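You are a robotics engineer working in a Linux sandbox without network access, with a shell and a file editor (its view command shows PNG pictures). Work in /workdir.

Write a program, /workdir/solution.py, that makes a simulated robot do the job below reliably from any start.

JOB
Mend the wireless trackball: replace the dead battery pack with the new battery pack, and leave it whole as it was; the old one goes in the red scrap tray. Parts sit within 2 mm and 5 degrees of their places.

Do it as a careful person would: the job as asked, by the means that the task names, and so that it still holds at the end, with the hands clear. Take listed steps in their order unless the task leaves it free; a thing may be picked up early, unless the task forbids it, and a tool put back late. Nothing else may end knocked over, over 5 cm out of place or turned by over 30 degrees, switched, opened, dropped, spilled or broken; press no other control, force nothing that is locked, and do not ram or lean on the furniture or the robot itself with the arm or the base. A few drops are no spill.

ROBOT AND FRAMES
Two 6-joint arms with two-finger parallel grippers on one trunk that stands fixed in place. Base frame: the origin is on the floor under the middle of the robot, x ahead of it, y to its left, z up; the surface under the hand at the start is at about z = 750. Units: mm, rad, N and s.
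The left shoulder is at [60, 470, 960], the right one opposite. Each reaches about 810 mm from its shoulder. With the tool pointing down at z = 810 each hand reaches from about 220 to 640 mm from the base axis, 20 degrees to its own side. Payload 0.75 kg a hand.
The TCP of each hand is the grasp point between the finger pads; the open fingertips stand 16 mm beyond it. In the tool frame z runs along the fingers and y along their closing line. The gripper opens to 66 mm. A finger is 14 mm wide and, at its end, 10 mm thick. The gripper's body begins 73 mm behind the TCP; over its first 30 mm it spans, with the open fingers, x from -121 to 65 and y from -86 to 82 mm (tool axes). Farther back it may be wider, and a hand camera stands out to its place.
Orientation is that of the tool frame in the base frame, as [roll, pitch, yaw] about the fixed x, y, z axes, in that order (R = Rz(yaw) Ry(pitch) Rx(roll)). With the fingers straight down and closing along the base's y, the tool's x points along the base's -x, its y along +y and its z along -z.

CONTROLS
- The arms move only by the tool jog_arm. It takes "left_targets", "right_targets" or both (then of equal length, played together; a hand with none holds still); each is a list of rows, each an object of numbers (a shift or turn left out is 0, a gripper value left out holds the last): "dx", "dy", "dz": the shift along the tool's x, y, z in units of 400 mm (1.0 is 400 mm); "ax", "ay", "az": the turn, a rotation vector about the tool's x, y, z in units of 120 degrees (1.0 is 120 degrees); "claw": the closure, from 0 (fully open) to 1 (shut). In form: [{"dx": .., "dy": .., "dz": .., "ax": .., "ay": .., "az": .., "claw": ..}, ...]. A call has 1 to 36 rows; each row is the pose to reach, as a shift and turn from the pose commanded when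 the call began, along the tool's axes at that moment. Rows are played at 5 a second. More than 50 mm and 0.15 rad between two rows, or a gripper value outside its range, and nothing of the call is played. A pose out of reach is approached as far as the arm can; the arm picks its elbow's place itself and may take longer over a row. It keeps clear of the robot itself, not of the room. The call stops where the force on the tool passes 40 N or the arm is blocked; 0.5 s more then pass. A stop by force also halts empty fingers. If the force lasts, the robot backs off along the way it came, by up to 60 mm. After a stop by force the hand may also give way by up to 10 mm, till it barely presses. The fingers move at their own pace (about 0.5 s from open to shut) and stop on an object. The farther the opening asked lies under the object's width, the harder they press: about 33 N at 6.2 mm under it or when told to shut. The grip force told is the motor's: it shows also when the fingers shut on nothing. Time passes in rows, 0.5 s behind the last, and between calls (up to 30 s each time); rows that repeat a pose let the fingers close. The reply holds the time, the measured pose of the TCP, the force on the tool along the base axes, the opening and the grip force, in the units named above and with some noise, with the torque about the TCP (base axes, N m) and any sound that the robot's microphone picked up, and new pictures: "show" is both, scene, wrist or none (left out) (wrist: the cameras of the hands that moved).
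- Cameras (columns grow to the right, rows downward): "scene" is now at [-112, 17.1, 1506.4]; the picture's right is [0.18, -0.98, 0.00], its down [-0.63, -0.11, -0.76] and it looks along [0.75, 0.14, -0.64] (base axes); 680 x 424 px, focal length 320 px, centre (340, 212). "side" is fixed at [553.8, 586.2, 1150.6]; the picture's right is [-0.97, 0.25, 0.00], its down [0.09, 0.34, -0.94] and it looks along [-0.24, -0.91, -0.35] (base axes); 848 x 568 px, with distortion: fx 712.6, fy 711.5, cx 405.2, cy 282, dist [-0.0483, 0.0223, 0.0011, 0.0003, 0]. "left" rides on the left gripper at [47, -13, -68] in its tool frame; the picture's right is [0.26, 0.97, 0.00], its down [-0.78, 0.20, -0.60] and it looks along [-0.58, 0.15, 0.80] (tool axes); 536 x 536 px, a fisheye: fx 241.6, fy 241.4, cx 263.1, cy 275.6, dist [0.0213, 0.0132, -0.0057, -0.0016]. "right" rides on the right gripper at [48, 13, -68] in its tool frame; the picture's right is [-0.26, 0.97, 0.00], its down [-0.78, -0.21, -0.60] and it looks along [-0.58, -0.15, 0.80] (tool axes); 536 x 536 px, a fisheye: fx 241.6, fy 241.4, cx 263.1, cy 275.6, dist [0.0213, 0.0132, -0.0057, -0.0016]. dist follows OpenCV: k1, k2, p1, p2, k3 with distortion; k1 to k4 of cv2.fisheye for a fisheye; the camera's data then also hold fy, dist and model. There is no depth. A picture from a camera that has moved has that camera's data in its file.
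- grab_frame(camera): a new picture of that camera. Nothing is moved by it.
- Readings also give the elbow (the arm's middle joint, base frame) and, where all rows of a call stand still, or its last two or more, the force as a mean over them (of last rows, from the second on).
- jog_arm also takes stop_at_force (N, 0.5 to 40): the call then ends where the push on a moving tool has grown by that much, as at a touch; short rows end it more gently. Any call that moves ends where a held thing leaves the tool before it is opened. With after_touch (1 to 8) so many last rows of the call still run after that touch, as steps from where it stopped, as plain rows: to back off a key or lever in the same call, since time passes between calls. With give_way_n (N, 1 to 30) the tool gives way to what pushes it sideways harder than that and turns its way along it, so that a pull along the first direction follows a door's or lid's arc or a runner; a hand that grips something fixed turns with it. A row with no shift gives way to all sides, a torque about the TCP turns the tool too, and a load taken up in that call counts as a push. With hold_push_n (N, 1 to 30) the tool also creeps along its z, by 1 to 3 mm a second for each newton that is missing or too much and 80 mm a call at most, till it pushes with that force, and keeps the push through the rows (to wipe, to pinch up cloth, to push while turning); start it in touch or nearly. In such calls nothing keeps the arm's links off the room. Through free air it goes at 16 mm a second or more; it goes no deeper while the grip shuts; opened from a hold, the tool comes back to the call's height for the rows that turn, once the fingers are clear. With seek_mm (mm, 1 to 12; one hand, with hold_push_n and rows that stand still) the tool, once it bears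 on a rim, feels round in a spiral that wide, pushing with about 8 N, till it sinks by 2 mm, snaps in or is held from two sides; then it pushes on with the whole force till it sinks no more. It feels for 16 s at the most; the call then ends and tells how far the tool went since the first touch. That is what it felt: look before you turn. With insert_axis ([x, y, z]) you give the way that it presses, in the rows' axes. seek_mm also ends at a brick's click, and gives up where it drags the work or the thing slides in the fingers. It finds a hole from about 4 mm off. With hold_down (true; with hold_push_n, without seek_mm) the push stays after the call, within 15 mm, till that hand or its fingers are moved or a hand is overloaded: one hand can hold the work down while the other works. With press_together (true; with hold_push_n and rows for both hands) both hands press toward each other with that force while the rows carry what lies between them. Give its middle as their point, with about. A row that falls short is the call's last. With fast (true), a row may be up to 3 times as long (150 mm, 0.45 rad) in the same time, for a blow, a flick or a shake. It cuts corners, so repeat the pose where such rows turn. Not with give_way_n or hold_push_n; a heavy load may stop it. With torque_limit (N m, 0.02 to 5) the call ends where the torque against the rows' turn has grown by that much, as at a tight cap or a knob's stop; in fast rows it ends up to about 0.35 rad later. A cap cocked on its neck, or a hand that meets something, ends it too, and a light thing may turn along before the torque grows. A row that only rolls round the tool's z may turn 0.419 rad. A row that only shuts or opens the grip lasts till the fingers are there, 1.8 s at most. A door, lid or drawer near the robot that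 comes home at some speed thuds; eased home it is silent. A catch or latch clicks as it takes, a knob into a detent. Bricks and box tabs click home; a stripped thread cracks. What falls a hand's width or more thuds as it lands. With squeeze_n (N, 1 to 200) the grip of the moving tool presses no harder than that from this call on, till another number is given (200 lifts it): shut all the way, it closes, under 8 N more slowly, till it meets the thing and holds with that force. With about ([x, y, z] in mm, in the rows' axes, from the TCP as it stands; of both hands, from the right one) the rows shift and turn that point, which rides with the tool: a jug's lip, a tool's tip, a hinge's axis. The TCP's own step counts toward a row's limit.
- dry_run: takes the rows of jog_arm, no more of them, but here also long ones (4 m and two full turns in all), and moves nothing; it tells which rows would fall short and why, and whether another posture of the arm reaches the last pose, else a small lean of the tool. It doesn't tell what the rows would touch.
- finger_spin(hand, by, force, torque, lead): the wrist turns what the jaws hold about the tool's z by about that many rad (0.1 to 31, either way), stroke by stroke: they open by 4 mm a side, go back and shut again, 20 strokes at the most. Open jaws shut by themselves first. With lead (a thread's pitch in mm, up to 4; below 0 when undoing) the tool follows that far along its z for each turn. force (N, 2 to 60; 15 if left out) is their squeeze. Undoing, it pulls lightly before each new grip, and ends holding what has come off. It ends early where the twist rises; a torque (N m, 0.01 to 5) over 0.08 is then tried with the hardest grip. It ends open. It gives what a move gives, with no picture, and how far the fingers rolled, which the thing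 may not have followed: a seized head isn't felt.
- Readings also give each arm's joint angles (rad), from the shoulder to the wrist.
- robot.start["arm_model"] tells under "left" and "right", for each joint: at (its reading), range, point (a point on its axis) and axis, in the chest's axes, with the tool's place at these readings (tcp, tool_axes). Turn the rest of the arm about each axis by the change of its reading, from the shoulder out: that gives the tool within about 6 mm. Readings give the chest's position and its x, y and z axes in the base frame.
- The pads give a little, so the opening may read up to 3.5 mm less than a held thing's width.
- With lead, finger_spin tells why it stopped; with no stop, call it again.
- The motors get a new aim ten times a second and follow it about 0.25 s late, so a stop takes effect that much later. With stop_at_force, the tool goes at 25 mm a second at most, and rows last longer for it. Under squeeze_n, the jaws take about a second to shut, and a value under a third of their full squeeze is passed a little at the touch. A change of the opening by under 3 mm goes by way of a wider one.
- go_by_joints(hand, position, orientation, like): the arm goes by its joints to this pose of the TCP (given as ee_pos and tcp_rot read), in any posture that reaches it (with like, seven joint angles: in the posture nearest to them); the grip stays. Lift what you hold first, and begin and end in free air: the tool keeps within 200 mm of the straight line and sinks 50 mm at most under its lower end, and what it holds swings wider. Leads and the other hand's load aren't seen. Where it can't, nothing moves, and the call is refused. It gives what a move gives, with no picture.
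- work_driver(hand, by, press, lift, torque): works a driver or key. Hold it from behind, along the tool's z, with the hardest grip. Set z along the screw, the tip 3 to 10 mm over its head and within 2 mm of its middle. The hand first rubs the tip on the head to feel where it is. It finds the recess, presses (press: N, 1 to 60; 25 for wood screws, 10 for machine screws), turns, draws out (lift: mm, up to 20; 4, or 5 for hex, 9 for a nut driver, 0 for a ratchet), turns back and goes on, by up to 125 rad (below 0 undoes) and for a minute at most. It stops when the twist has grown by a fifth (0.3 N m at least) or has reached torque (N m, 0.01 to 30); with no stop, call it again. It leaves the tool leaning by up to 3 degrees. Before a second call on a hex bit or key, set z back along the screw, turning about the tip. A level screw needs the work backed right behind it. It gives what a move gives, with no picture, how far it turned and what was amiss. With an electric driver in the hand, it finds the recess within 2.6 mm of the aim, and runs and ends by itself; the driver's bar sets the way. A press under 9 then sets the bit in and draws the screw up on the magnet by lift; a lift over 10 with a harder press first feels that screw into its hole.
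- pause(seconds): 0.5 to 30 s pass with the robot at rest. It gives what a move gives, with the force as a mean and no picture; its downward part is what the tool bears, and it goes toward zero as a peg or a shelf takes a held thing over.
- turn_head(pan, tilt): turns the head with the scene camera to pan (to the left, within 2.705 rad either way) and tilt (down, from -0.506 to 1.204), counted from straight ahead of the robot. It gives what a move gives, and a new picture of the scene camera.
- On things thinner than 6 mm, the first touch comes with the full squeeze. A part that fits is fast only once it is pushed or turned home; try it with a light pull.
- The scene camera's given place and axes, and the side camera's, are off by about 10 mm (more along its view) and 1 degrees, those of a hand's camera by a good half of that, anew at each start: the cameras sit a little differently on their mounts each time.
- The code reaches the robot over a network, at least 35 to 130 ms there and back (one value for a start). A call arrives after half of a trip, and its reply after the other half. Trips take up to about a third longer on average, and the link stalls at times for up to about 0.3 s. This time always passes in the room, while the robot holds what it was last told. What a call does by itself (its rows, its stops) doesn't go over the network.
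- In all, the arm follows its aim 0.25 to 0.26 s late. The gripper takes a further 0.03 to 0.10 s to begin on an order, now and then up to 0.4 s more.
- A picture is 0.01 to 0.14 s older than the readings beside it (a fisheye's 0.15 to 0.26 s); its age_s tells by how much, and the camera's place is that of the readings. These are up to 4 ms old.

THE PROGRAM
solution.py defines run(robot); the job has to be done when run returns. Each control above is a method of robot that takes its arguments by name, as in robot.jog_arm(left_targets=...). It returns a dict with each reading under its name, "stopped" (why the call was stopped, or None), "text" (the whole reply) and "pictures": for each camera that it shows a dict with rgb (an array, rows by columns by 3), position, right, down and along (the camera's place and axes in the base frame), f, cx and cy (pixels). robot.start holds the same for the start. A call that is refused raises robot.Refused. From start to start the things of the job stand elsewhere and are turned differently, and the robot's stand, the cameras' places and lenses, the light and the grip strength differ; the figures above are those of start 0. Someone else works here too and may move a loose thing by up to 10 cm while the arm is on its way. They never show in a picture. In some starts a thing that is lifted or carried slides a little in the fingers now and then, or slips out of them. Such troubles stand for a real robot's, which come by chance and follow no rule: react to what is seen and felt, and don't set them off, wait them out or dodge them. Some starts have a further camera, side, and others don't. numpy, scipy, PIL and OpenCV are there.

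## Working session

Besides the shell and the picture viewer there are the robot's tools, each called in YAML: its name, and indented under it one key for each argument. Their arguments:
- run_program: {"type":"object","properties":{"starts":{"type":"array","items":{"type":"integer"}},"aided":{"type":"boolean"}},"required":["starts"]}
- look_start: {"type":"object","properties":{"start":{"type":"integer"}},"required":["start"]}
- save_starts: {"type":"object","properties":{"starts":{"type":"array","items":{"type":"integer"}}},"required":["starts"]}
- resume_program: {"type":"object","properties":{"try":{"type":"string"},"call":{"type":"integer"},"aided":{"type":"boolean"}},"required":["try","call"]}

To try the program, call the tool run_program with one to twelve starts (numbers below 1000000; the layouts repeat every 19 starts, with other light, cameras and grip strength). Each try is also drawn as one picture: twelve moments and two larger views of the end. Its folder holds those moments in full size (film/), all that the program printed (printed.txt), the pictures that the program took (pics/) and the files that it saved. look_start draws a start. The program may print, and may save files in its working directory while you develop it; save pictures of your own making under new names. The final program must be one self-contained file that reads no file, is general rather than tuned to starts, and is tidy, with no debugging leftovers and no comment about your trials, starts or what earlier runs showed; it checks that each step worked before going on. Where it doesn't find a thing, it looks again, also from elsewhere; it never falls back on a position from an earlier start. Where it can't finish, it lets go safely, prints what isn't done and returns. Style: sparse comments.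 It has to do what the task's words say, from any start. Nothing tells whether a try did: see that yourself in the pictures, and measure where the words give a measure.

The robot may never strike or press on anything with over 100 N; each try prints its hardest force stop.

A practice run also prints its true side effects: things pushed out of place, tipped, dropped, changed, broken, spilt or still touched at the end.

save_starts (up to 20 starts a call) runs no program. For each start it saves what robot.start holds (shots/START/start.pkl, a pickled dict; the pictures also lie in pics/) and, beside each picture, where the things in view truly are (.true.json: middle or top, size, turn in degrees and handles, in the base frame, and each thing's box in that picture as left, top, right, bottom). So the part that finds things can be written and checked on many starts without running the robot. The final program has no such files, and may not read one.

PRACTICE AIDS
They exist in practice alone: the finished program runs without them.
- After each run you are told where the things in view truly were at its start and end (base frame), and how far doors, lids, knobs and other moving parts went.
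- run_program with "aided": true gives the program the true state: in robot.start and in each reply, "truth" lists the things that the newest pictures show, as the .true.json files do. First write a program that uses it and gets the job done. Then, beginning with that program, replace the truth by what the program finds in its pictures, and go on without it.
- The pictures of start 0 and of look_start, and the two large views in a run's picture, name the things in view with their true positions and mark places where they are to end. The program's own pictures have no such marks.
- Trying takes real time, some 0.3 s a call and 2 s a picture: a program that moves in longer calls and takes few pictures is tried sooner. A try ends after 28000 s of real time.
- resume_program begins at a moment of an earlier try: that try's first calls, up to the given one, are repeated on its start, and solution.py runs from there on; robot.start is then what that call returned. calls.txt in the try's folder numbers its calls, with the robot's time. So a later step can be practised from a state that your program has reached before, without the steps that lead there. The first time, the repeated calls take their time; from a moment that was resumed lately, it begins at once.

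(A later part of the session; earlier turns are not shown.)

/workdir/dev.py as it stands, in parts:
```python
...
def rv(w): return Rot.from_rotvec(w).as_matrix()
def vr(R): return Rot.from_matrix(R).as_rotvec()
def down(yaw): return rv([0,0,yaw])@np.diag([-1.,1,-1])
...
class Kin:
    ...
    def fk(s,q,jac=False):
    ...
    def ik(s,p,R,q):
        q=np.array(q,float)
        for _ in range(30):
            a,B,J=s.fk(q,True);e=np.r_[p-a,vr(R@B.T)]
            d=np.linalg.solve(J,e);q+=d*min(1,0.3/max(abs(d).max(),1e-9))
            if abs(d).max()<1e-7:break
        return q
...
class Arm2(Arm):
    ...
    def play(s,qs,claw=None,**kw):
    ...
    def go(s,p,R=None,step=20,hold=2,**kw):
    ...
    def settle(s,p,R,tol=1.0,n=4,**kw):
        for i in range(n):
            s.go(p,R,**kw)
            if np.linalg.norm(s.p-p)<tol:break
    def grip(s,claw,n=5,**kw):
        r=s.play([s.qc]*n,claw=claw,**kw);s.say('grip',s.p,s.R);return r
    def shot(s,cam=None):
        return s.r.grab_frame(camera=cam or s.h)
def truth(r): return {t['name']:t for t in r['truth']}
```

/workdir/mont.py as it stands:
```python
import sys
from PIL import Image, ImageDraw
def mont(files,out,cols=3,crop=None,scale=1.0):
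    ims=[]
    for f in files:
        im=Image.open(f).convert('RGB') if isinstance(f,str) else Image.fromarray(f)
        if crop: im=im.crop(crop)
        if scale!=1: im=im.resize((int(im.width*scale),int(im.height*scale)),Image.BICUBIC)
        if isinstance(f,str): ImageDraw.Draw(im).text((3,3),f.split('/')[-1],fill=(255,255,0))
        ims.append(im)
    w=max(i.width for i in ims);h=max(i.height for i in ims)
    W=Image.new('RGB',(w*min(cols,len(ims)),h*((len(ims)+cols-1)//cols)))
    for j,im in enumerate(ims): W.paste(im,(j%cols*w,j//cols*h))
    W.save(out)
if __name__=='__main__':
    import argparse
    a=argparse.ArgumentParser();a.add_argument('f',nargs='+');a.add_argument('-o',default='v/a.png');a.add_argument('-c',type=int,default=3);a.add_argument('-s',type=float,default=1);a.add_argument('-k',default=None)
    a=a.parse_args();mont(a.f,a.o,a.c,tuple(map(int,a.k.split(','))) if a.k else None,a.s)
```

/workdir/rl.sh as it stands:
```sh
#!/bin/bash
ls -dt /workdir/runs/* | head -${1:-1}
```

```bash
cd /workdir; d=$(./rl.sh); cat $d/log_right.txt; ls $d/pics; python3 mont.py $(ls $d/pics/*_right.png | tail -3) -o v/a.png; python3 mont.py $(ls $d/pics/*_side.png | tail -3) -k 130,280,360,500 -s 2.3 -o v/b.png; python3 mont.py v/a.png v/b.png -c 1
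```

```text
  7.4 go r p [380.8   7.  902.5] err [2.8 1.  2.5] [ 0.4 -0.3  0.1] F [ -9.2 -14.7  -1.9] open 65.8 0.1  
  9.2 go r p [379.1   5.1 831.9] err [ 1.1 -0.9  1.9] [-0.2 -0.2  0.1] F [1.  1.8 2. ] open 65.8 0.0  
 10.5 go r p [377.1   6.2 830.7] err [-0.9  0.2  0.7] [-0.3 -0.1  0.2] F [-1.6 -1.9  2. ] open 65.8 0.0  
 11.7 go r p [377.6   5.7 828.4] err [-0.4 -0.3 -1.6] [-0.1  0.   0. ] F [1.6 2.4 1.4] open 65.8 0.1  
 12.9 go r p [378.9   7.6 832.5] err [0.9 1.6 2.5] [ 0.2 -0.1 -0.3] F [ -7.6 -11.4  -0.5] open 65.8 0.1  
 14.6 go r p [378.2   5.2 809.6] err [ 0.2 -0.8 -0.4] [-0.4  0.2  0.1] F [-3.4 -3.5  2.5] open 65.8 0.0  
 16.3 go r p [379.4   6.8 801.5] err [1.4 0.8 6.5] [ 0.3 -0.  -0.2] F [ 1.4  3.2 10.9] open 65.8 0.1  
 17.8 go r p [379.5   6.9 801.4] err [1.5 0.9 6.4] [ 0.2 -0.3 -0.2] F [-2.3 -0.6  8.8] open 65.8 0.1  
 19.0 go r p [379.5   6.9 801.3] err [1.5 0.9 6.3] [ 0.2 -0.3 -0.1] F [-0.6 -2.5 10.3] open 65.8 0.1  
 20.3 go r p [379.5   7.  801.3] err [1.5 1.  6.3] [ 0.2 -0.3 -0.1] F [-0.7 -2.1  9.6] open 65.8 0.1  
000_left.json
000_left.png
000_right.json
000_right.png
000_scene.json
000_scene.png
000_side.json
000_side.png
009_right.json
009_right.png
010_side.json
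010_side.png
012_right.json
012_right.png
013_side.json
013_side.png
019_right.json
019_right.png
020_side.json
020_side.png
```

View /workdir/v/a.png

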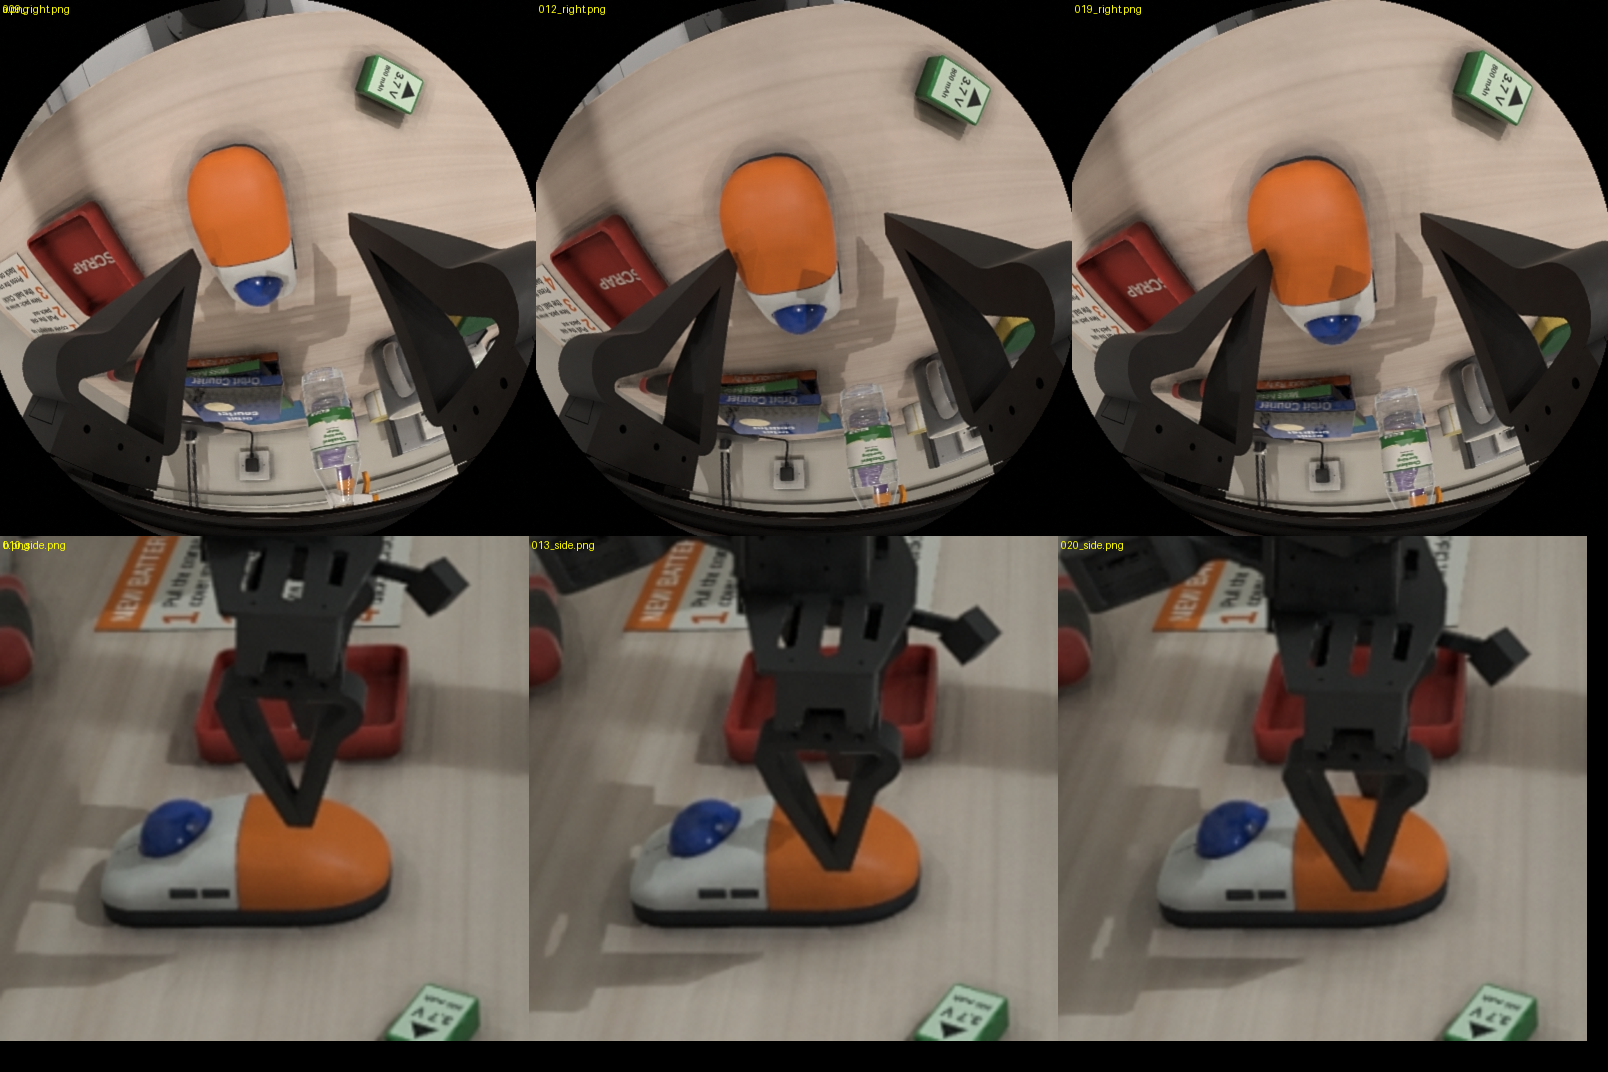

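```bash
cd /workdir; cat > solution.py <<'E'
import sys; sys.path.insert(0,'/workdir')
from dev import *
def tr(r):
    print([(n,t['centre'],t['yaw'],t['tilt']) for n,t in truth(r).items() if 'pack' in n or 'cover' in n or 'track' in n],file=open('log_right.txt','a'),flush=True)
def run(robot):
    L=Arm2(robot,'left');A=Arm2(robot,'right')
    T=truth(robot.start)
    c=np.array(T['palm cover']['centre']);R=down(np.radians(T['palm cover']['yaw']+90))
    L.go([250,400,1050])
    p=np.array([c[0]+10,c[1]-12,0])
    A.go(p+[0,0,900],R)
    for z in (810,781):
        A.settle(p+[0,0,z],R,tol=1.5)
    A.shot();A.shot('side')
    r=A.grip(1,n=8,squeeze_n=25);print(r['text'][-300:])
    A.shot();tr(A.shot('side'))
    for z in (790,810,850):
        r=A.go(p+[0,0,z],R,step=4);print([l for l in r['text'].split('\n') if not l.startswith(('left','right','chest','head'))],file=A.f)
        A.shot();tr(A.shot('side'))
    A.go(p+[0,-80,880],R)
    A.shot();tr(A.shot('side'))
E
```

```text
(no output)
```

run_program:
  starts: [2]
  aided: true

```text
start 2: the program ran to its end; ended at 26 s after 22 calls; force stops 0; side effects: tb cover is still touched; picture: runs/005_start2/film.png
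truly, at the start (base frame, mm): wireless trackball middle [401.0, 5.0, 772.0], turned -91.0 degrees; new battery pack middle [318.0, 109.0, 757.0], turned -27.0 degrees; palm cover middle [370.0, 6.0, 775.0], turned -91.0 degrees; red scrap tray top [390.0, -135.0, 754.0], turned -90.0 degrees; scrap tray middle [390.0, -135.0, 760.0], turned -90.0 degrees; instruction card middle [432.0, -303.0, 751.0], turned -91.0 degrees; lid middle [670.0, 45.0, 960.0], turned -90.0 degrees; cross screwdriver middle [575.0, -265.0, 765.0], turned -76.0 degrees; game case middle [650.0, -86.0, 785.0], turned -101.0 degrees; game case middle [650.0, -83.0, 771.0], turned -84.0 degrees; water bottle middle [670.0, 45.0, 856.0], turned -90.0 degrees; game case middle [650.0, -80.0, 757.0], turned -95.0 degrees; mug middle [610.0, 145.0, 797.0], turned -150.0 degrees
truly, at the end (base frame, mm): wireless trackball middle [404.0, -73.0, 873.0], turned -93.0 degrees; new battery pack middle [318.0, 109.0, 757.0], turned -27.0 degrees; palm cover middle [373.0, -72.0, 876.0], turned -93.0 degrees; red scrap tray top [390.0, -135.0, 754.0], turned -90.0 degrees; scrap tray middle [390.0, -135.0, 760.0], turned -90.0 degrees; instruction card middle [432.0, -303.0, 751.0], turned -91.0 degrees; game case middle [650.0, -86.0, 785.0], turned -101.0 degrees; cross screwdriver middle [575.0, -265.0, 765.0], turned -76.0 degrees; game case middle [650.0, -83.0, 771.0], turned -84.0 degrees; game case middle [650.0, -80.0, 757.0], turned -95.0 degrees; water bottle middle [670.0, 45.0, 856.0], turned -90.0 degrees; lid middle [670.0, 45.0, 960.0], turned -90.0 degrees; mug middle [610.0, 145.0, 797.0], turned -150.0 degrees; sponge middle [568.0, 275.0, 766.0]; top pedestal drawer middle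 [593.0, -80.0, 503.0], slid to 0.0 (shut 0.0, open 455.0)
truly, parts that move: top pedestal drawer slides from 0 (shut) to 455 (open) mm: 0 at the start, 0 to 0 on the way, 0 at the end
joint angles: [0.967, 0.974, 0.0, 0.935, -0.003, 1.236, 0.984]
right_elbow: [220.6, -237.6, 1076.6]
right joints allow a turn about the tool's z of: [1.92, -4.014]
chest position: [-0.0, -0.0, 959.9]
chest axes: [[1.0, 0.0, 0.0001], [0.0, 1.0, 0.0], [-0.0001, 0.0, 1.0]]
head pan, tilt: [0.19, 1.019]
```

```bash
cd /workdir; d=$(./rl.sh); cat $d/log_right.txt; python3 mont.py $(ls $d/pics/*_right.png | tail -6) -o v/a.png; python3 mont.py $(ls $d/pics/*_side.png | tail -6) -k 130,280,360,500 -s 2.3 -o v/b.png
```

```text
  7.3 go r p [381.5  -4.5 902.6] err [1.5 1.5 2.6] [ 0.1 -0.5 -0.1] F [ -8.  -12.1  -1.9] open 65.8 0.1  
  9.4 go r p [379.4  -5.1 811.5] err [-0.6  0.9  1.5] [0.  0.1 0.2] F [1.3 2.2 2.6] open 65.8 0.1  
 10.6 go r p [379.8  -5.3 810.9] err [-0.2  0.7  0.9] [ 0.   0.1 -0. ] F [0.9 2.  1.8] open 65.8 0.0  
 12.1 go r p [380.8  -6.1 781.7] err [ 0.8 -0.1  0.7] [-0.3  0.1 -0. ] F [-0.3 -0.5  1.9] open 65.8 0.1  
 15.0 grip r p [381.6  -6.2 779.9] err [0. 0. 0.] [0. 0. 0.] F [1.5 3.9 6.5] open 56.7 24.8  
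[('wireless trackball', [402.0, 8.0, 772.0], -93.0, 0), ('new battery pack', [318.0, 109.0, 757.0], -27.0, 0), ('palm cover', [372.0, 10.0, 775.0], -93.0, 0)]
 17.0 go r p [379.6  -6.6 787.9] err [-0.4 -0.6 -2.1] [-0.2  0.3 -0.4] F [ 6.   7.9 -5.3] open 56.7 25.4  
[('wireless trackball', [401.0, 7.0, 779.0], -93.0, 0), ('new battery pack', [318.0, 109.0, 757.0], -27.0, 0), ('palm cover', [370.0, 9.0, 782.0], -93.0, 0)]
['clock: 17.0']
 19.5 go r p [382.5  -3.5 813.3] err [2.5 2.5 3.3] [ 0.5 -0.5  0.1] F [ 9.7 12.9 -3.1] open 56.7 25.7  
[('wireless trackball', [404.0, 11.0, 806.0], -93.0, 1), ('new battery pack', [318.0, 109.0, 757.0], -27.0, 0), ('palm cover', [373.0, 12.0, 808.0], -93.0, 1)]
['clock: 19.5']
 22.8 go r p [379.8  -4.  851.9] err [-0.2  2.   1.9] [ 0.3 -0.   0.1] F [-0.4 -1.  -5. ] open 56.7 25.1  
[('wireless trackball', [401.0, 10.0, 844.0], -93.0, 0), ('new battery pack', [318.0, 109.0, 757.0], -27.0, 0), ('palm cover', [371.0, 12.0, 847.0], -93.0, 0)]
['clock: 22.8']
 25.2 go r p [380.4 -86.4 880.9] err [ 0.4 -0.4  0.9] [0.1 0.1 0.1] F [ 6.6  9.6 -1.7] open 56.7 25.2  
[('wireless trackball', [404.0, -73.0, 873.0], -93.0, 0), ('new battery pack', [318.0, 109.0, 757.0], -27.0, 0), ('palm cover', [373.0, -72.0, 876.0], -93.0, 0)]
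```

View /workdir/v/a.png

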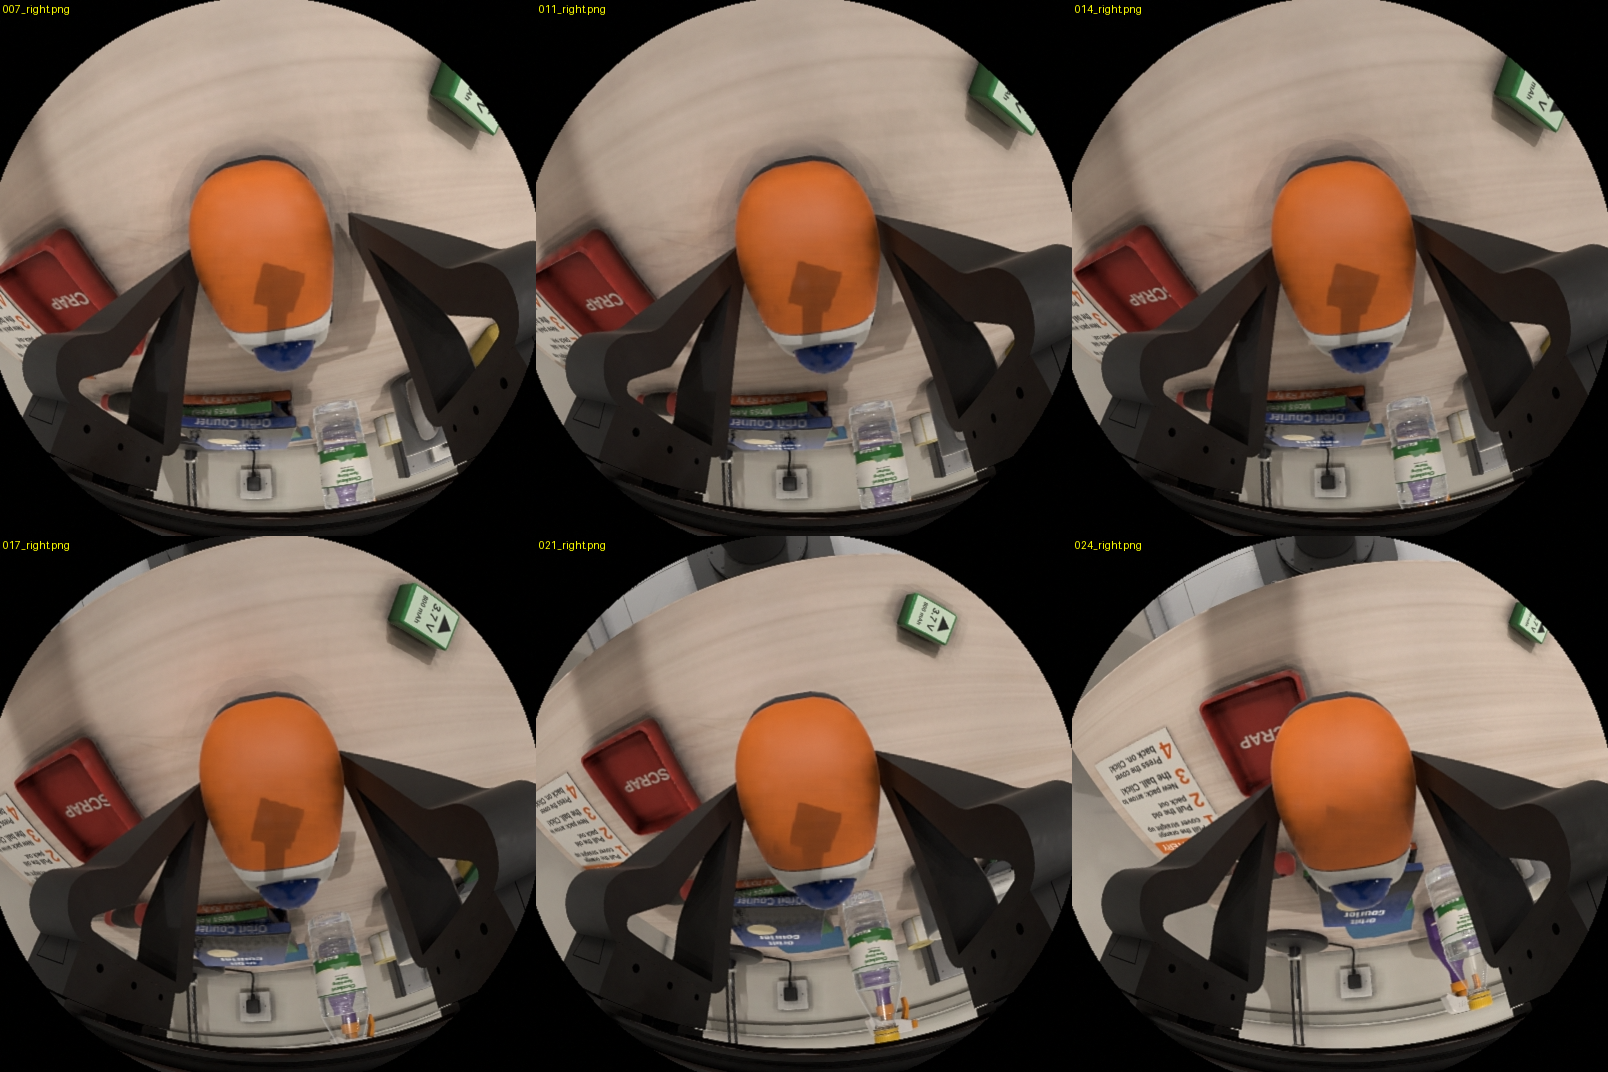

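View /workdir/v/b.png

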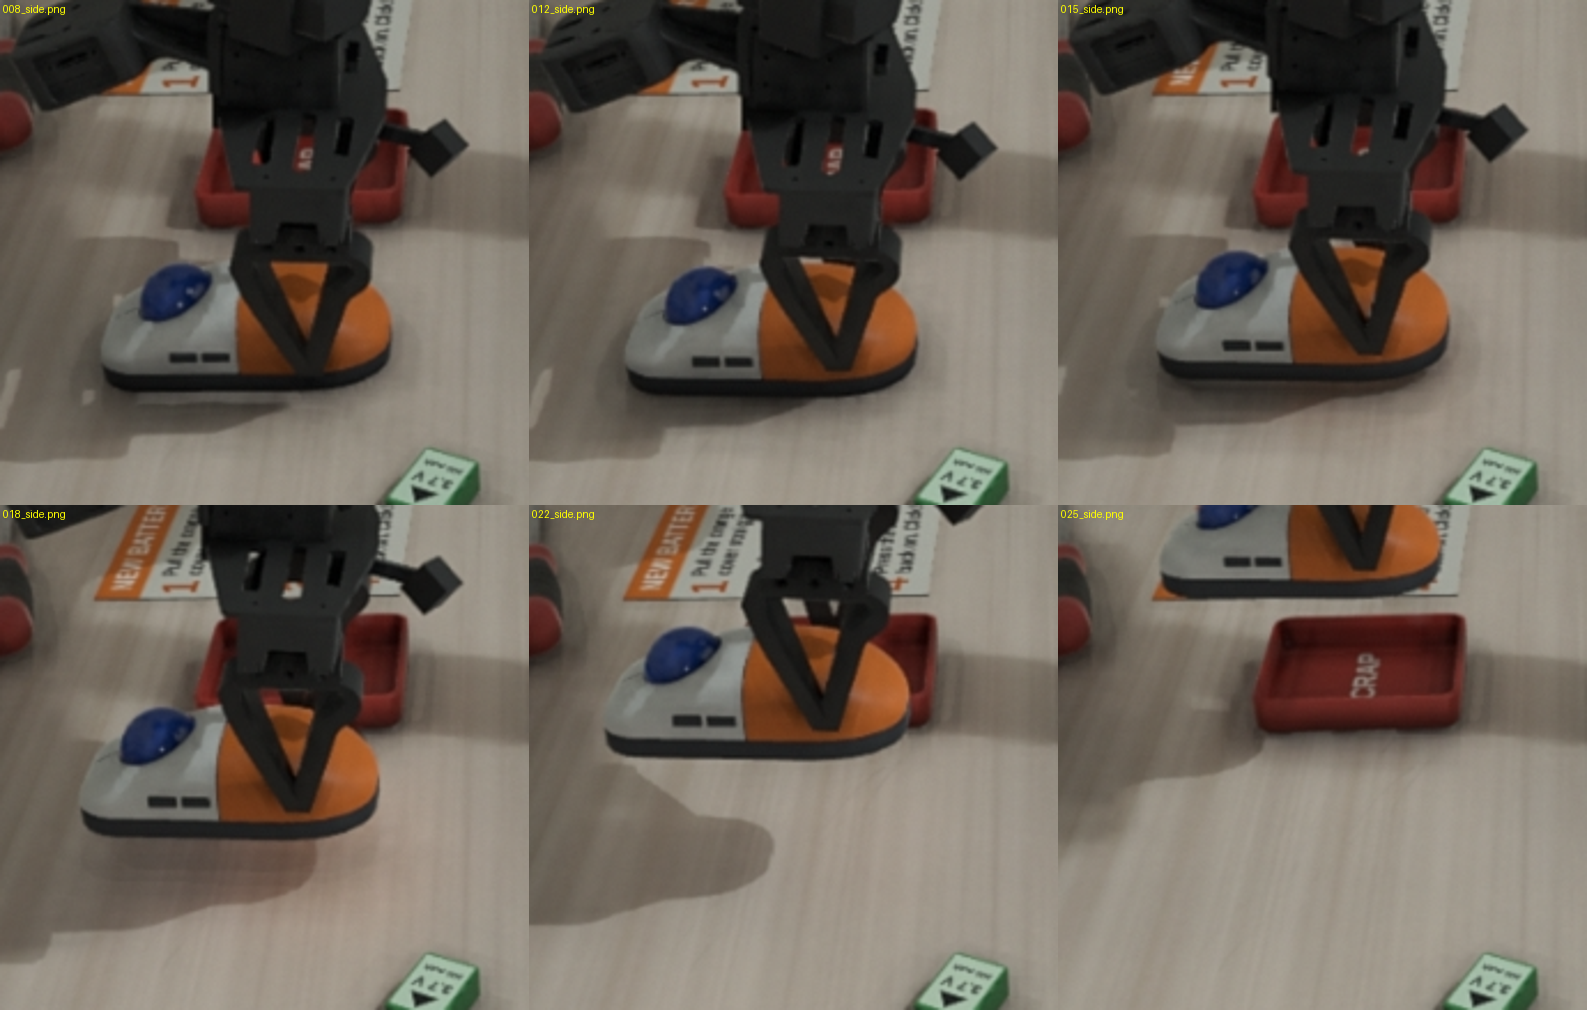

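```bash
cd /workdir; cat > solution.py <<'E'
import sys; sys.path.insert(0,'/workdir')
from dev import *
def run(robot):
    L=Arm2(robot,'left');A=Arm2(robot,'right')
    cam=robot.start['pictures']['side'];print(cam['position'],cam['along'])
    A.go([300,-250,1050])
    c=cam['position'];
    p=np.array([c[0]-20,c[1]-480,c[2]-200])
    v=p+[0,0,90]-c;v/=np.linalg.norm(v)
    z=np.array([0,0,-1.]);z-=v*(v@z);z/=np.linalg.norm(z)
    R0=np.array([np.cross(-v,z),-v,z]).T
    for a in (0,0.785,1.571,-1.571):
        L.go(p,R0@rv([0,0,a]),step=40);L.go(p,R0@rv([0,0,a]));L.shot('side')
    L.go([380,60,900],down(0),step=40)
    A.go([380,-200,900],down(0),step=40)
    for dy in (40,60,70,80,90,100,120,160):
        r=robot.dry_run(right_targets=[dict(dy=dy/400)]);print(dy,r['text'])
E
```

```text
(no output)
```

run_program:
  starts: [2]

```text
start 2: the program crashed; ended at 20 s after 12 calls; force stops 0; side effects: none; picture: runs/006_start2/film.png
truly, at the start (base frame, mm): wireless trackball middle [401.0, 5.0, 772.0], turned -91.0 degrees; new battery pack middle [318.0, 109.0, 757.0], turned -27.0 degrees; palm cover middle [370.0, 6.0, 775.0], turned -91.0 degrees; red scrap tray top [390.0, -135.0, 754.0], turned -90.0 degrees; scrap tray middle [390.0, -135.0, 760.0], turned -90.0 degrees; instruction card middle [432.0, -303.0, 751.0], turned -91.0 degrees; lid middle [670.0, 45.0, 960.0], turned -90.0 degrees; cross screwdriver middle [575.0, -265.0, 765.0], turned -76.0 degrees; game case middle [650.0, -86.0, 785.0], turned -101.0 degrees; game case middle [650.0, -83.0, 771.0], turned -84.0 degrees; water bottle middle [670.0, 45.0, 856.0], turned -90.0 degrees; game case middle [650.0, -80.0, 757.0], turned -95.0 degrees;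 mug middle [610.0, 145.0, 797.0], turned -150.0 degrees
truly, at the end (base frame, mm): wireless trackball middle [401.0, 5.0, 772.0], turned -91.0 degrees; new battery pack middle [318.0, 109.0, 757.0], turned -27.0 degrees; palm cover middle [370.0, 6.0, 775.0], turned -91.0 degrees; red scrap tray top [390.0, -135.0, 754.0], turned -90.0 degrees; scrap tray middle [390.0, -135.0, 760.0], turned -90.0 degrees; instruction card middle [432.0, -303.0, 751.0], turned -91.0 degrees; cross screwdriver middle [575.0, -265.0, 765.0], turned -76.0 degrees; sponge middle [568.0, 275.0, 766.0]; mug middle [610.0, 145.0, 797.0], turned -150.0 degrees; lid middle [670.0, 45.0, 960.0], turned -90.0 degrees
[ 280.   636.4 1220.8] [-0.06 -0.9  -0.44]
Traceback (most recent call last):
  File "solution.py", line 13, in run
    L.go(p,R0@rv([0,0,a]),step=40);L.go(p,R0@rv([0,0,a]));L.shot('side')
                                   ~~~~^^^^^^^^^^^^^^^^^^
  File "/workdir/dev.py", line 83, in go
    r=s.play(qs+[qs[-1]]*hold,**kw)
  File "/workdir/dev.py", line 72, in play
    r=s.r.jog_arm(**{s.h+'_targets':rows},**kw)
Refused: row 1 steps farther than a row can; nothing moved
```

```bash
cd /workdir; d=$(./rl.sh); cat $d/log_left.txt;  python3 mont.py $(ls $d/pics/*_side.png | tail -4) -c 2 -o v/b.png
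```

```text
  4.1 go l p [ 259.7  157.7 1026.7] err [-0.3  1.3  5.9] [-0.7 -0.4 -0.1] F [ 4.5 -6.9  0.9] open 65.9 0.1  
  5.3 go l p [ 259.5  157.2 1021.9] err [-0.5  0.8  1.1] [-0.3 -0.2 -0.1] F [ 0.2 -0.8  1.9] open 65.9 0.1  
  8.1 go l p [ 261.   155.9 1023.8] err [ 1.  -0.5  3. ] [-0.4 -0.3 -0.1] F [-1.2  2.7 -0.2] open 65.9 0.0  
  9.3 go l p [ 260.   157.9 1021.1] err [0.  1.5 0.3] [ 0.1 -0.2  0.4] F [ 1.3 -1.9  3.1] open 65.9 0.1  
 12.1 go l p [ 260.9  154.8 1023.3] err [ 0.9 -1.6  2.5] [-0.7 -0.3  0.1] F [-2.5  4.8 -1.2] open 65.9 0.1  
 13.4 go l p [ 259.8  156.7 1021.5] err [-0.2  0.3  0.7] [-0.2  0.  -0.2] F [ 0.5 -0.7  2.4] open 65.9 0.1  
 19.6 go l p [ 260.6  154.  1023.5] err [ 0.6 -2.4  2.7] [-1.2 -8.5 35.3] F [-0.9  1.6  1.3] open 65.9 0.0  
```

View /workdir/v/b.png

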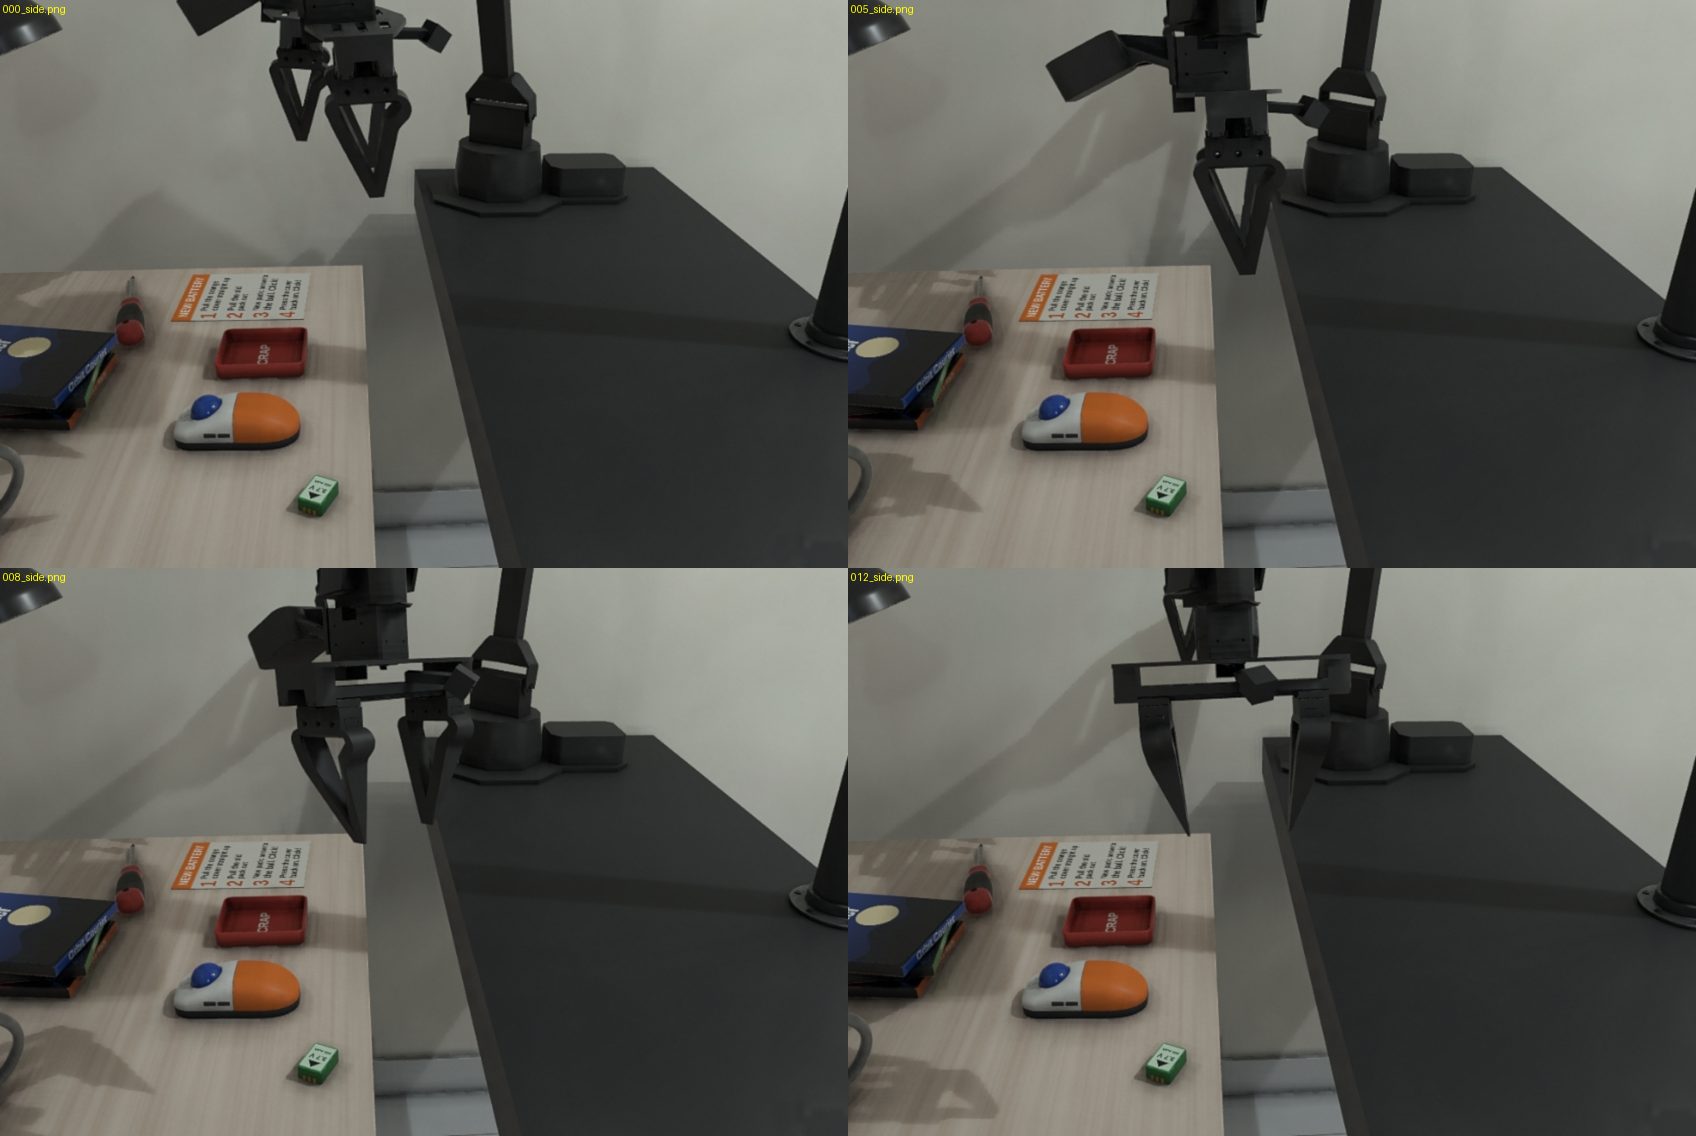

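```bash
cd /workdir; cat >> dev.py <<'E'
def pose(az,tilt=0,flip=False):
    """tool x toward azimuth az (deg) when upright; tilt>0 leans the wrist toward the camera side"""
    R=down(np.radians(az-180))
    return R@rv([0,-np.radians(tilt),0])
def joint_go(s,p,R,q7=None,step=0.1,**kw):
    q=s.q.copy()
    az=np.arctan2(p[1]-s.k.pt[1][1],p[0]-s.k.pt[1][0])
    best=None
    for a4 in (0,-1,1):
      for a7 in (-2,0,2):
        g=np.array([az*s.k.ax[0][2],.5,1.2,a4,1.2,a7]);c=s.k.ik(p,R,g);c=(c+np.pi)%(2*np.pi)-np.pi
        a,B=s.k.fk(c)
        if np.linalg.norm(a-p)<.1 and np.linalg.norm(vr(B@R.T))<1e-3 and (c>s.k.range[:,0]+.05).all() and (c<s.k.range[:,1]-.05).all() and c[2]>.35:
            cost=abs(c[3])*2+abs(c-q).sum()*.1
            if best is None or cost<best[0]: best=(cost,c)
    if best is None: print('unreachable',p,file=s.f);return None
    c=best[1];n=int(max(1,np.ceil(abs(c-q).max()/.07),np.ceil(np.linalg.norm(p-s.p)/25),np.ceil(np.linalg.norm(vr(R@s.R.T))/.08)))
    lag=np.where(c>q,s.lag[1],s.lag[0])
    qs=[q+(c-q)*i/n+lag for i in range(1,n+1)]
    for i in range(0,n,34): s.play(qs[i:i+34]+[qs[min(i+33,n-1)]])
    return s.go(p,R,**kw)
Arm2.jgo=joint_go
E
cat > solution.py <<'E'
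import sys; sys.path.insert(0,'/workdir')
from dev import *
def run(robot):
    L=Arm2(robot,'left');A=Arm2(robot,'right')
    T=truth(robot.start)
    c=np.array(T['wireless trackball']['centre']);c[2]=790
    L.go([250,400,1050],step=40)
    for H,sg in ((A,-1),(L,1)):
        for az,tilt,off,h in [(180,0,-10,45),(180,50,0,55),(180-sg*45,55,0,50),(180-sg*90,55,0,50),(180-sg*90,25,0,50),(180-sg*110,0,0,50),(180+sg*45,0,0,50),(180+sg*100,0,0,50),(180+sg*160,-10,-10,50)]:
            R=pose(az,tilt);d=np.array([np.cos(np.radians(az)),np.sin(np.radians(az)),0])
            if H.jgo(c+[0,0,h]+d*off-[15,0,0],R) is not None: H.shot()
        H.jgo(np.array([250,sg*400,1050]),down(0))
E
```

```text
(no output)
```

run_program:
  starts: [2]
  aided: true

```text
start 2: the program ran to its end; ended at 169 s after 69 calls; force stops 0; side effects: none; picture: runs/007_start2/film.png
truly, at the start (base frame, mm): wireless trackball middle [401.0, 5.0, 772.0], turned -91.0 degrees; new battery pack middle [318.0, 109.0, 757.0], turned -27.0 degrees; palm cover middle [370.0, 6.0, 775.0], turned -91.0 degrees; red scrap tray top [390.0, -135.0, 754.0], turned -90.0 degrees; scrap tray middle [390.0, -135.0, 760.0], turned -90.0 degrees; instruction card middle [432.0, -303.0, 751.0], turned -91.0 degrees; lid middle [670.0, 45.0, 960.0], turned -90.0 degrees; cross screwdriver middle [575.0, -265.0, 765.0], turned -76.0 degrees; game case middle [650.0, -86.0, 785.0], turned -101.0 degrees; game case middle [650.0, -83.0, 771.0], turned -84.0 degrees; water bottle middle [670.0, 45.0, 856.0], turned -90.0 degrees; game case middle [650.0, -80.0, 757.0], turned -95.0 degrees; mug middle [610.0, 145.0, 797.0], turned -150.0 degrees
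truly, at the end (base frame, mm): wireless trackball middle [402.0, -3.0, 772.0], turned -83.0 degrees; new battery pack middle [318.0, 109.0, 757.0], turned -27.0 degrees; palm cover middle [372.0, -7.0, 775.0], turned -83.0 degrees; red scrap tray top [390.0, -135.0, 754.0], turned -90.0 degrees; instruction card middle [432.0, -303.0, 751.0], turned -91.0 degrees; scrap tray middle [390.0, -135.0, 760.0], turned -90.0 degrees; sponge middle [568.0, 275.0, 766.0]
truly, parts that move: top pedestal drawer slides from 0 (shut) to 455 (open) mm: 0 at the start, 0 to 0 on the way, 0 at the end; print button slides from 0 (shut) to 2 (open) mm: -0 at the start, -0 to -0 on the way, -0 at the end; red game controller right stick turns from -22 (shut) to 22 (open) degrees: 0 at the start, 0 to 0 on the way, 0 at the end
```

```bash
cd /workdir; d=$(./rl.sh); cat $d/log_*.txt | cut -c1-80;  python3 mont.py $(ls $d/pics/*_{right,left}.png | grep -v /000) -c 5 -k 90,30,430,370 -o v/b.png
```

```text
  2.9 go l p [ 246.3  402.6 1053.9] err [-3.7  2.6  3.9] [-1.  -1.2  0. ] F [ 4.
 91.2 go l p [396.9   3.6 837. ] err [ 0.9 -1.4  2. ] [-0.  -0.1 -0.1] F [  7.5 
 96.6 go l p [386.4   5.  845.9] err [0.4 0.  0.9] [-0.2 -0.2  0.2] F [ 0.4 -0.2
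106.8 go l p [385.9   5.2 841.3] err [-0.1  0.2  1.3] [-0.2  0.  -0.1] F [ 1.4 -
113.5 go l p [385.4   3.8 841.5] err [-0.6 -1.2  1.5] [-0.3 -0.3 -0.2] F [ 1.2 -
119.2 go l p [384.1   6.2 838.2] err [-1.9  1.2 -1.8] [ 0.3  0.2 -0. ] F [ 1.6 -
123.3 go l p [386.4   3.2 842.7] err [ 0.4 -1.8  2.7] [-0.3 -0.4 -0.2] F [-5.   
134.4 go l p [387.9   3.5 844.2] err [ 1.9 -1.5  4.2] [-0.2 -0.2 -0.3] F [ 4.2 -
139.5 go l p [385.5   4.7 840.5] err [-0.5 -0.3  0.5] [-0.2  0.1  0. ] F [ 1.3 -
158.3 go l p [375.9   8.4 840.4] err [-0.7 -0.   0.4] [-0.1 -0.  -0.1] F [ 1.  -
169.4 go l p [ 248.3  400.9 1050.8] err [-1.7  0.9  0.8] [-0.6 -0.1  0.2] F [-4.
  7.0 go r p [397.5   7.8 837.3] err [1.5 2.8 2.3] [ 0.5 -0.1 -0.1] F [ 8.2 11.3
 12.7 go r p [386.8   3.8 846.6] err [ 0.8 -1.2  1.6] [ 0.1 -0.4 -0.1] F [ 0.6 -
 23.0 go r p [386.9   4.8 842.9] err [ 0.9 -0.2  2.9] [-0.2 -0.4  0.2] F [-0.5 -
 29.2 go r p [387.2   4.4 841.1] err [ 1.2 -0.6  1.1] [ 0.  -0.  -0.2] F [1.9 1.
 34.9 go r p [384.9   4.3 840. ] err [-1.1 -0.7  0. ] [-0.3  0.3  0.3] F [-2.1 -
 38.9 go r p [386.1   5.4 840.2] err [0.1 0.4 0.2] [-0.1 -0.1  0.1] F [ 6.8  9.1
 49.8 go r p [387.2   4.4 838.2] err [ 1.2 -0.6 -1.8] [-0.3 -0.1 -0.2] F [-2.  -
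 54.8 go r p [386.7   5.1 842.4] err [0.7 0.1 2.4] [-0.1 -0.1 -0.1] F [ 4.2  5.6
 73.5 go r p [376.9   1.6 841.5] err [0.3 0.  1.5] [-0.1 -0.2  0.2] F [ 6.2  9.4
 84.7 go r p [ 249.8 -400.2 1051.3] err [-0.2 -0.2  1.3] [ 0.7 -0.5 -0.1] F [-2.
```

View /workdir/v/b.png

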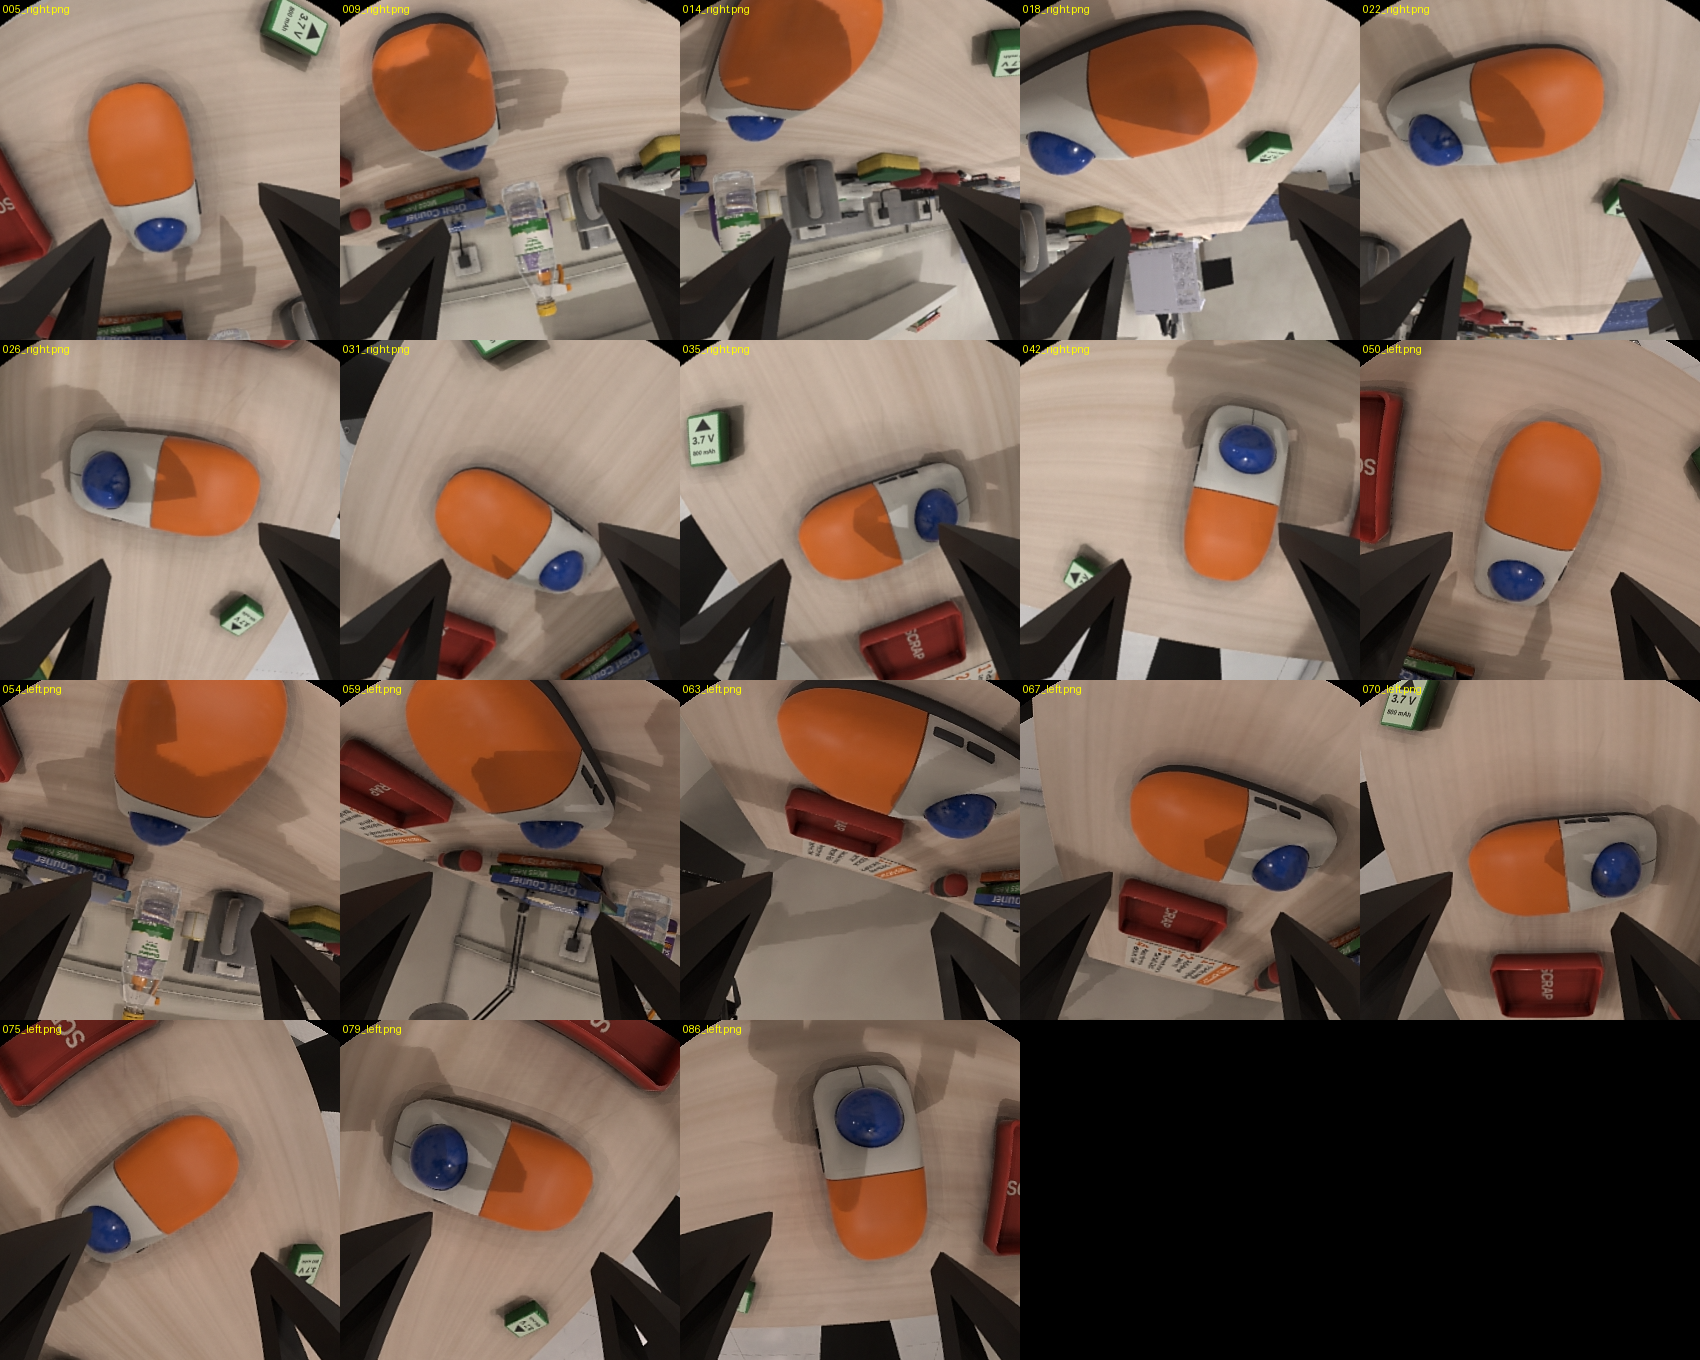

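```bash
cd /workdir; cat > data.py <<'E'
import json,glob,numpy as np
from PIL import Image
def load(f):
    p=json.load(open(f[:-4]+'.json'));p={k:(np.array(v) if isinstance(v,list) else v) for k,v in p.items()}
    p['rgb']=np.array(Image.open(f).convert('RGB'));p['file']=f;return p
def true(i):
    th={}
    for f in glob.glob(f'/workdir/shots/{i}/pics/*.true.json'):
        for t in json.load(open(f))['things']: th[t['name']]=t
    return th
E
python3 mont.py runs/007_start2/pics/{063_left,086_left,018_right,079_left}.png -c 2 -k 130,0,450,280 -s 2.6 -o v/b.png
python3 - <<'E'
from data import *
import cv2
W=[]
for i in range(19):
    p=load(f'shots/{i}/pics/000_right.png');q=load(f'shots/{i}/pics/000_left.png')
    W+= [p['rgb'][90:290,150:440],q['rgb'][90:290,90:380]]
from mont import mont
mont(W[:30],'v/a.png',6)
E
```

```text
(no output)
```

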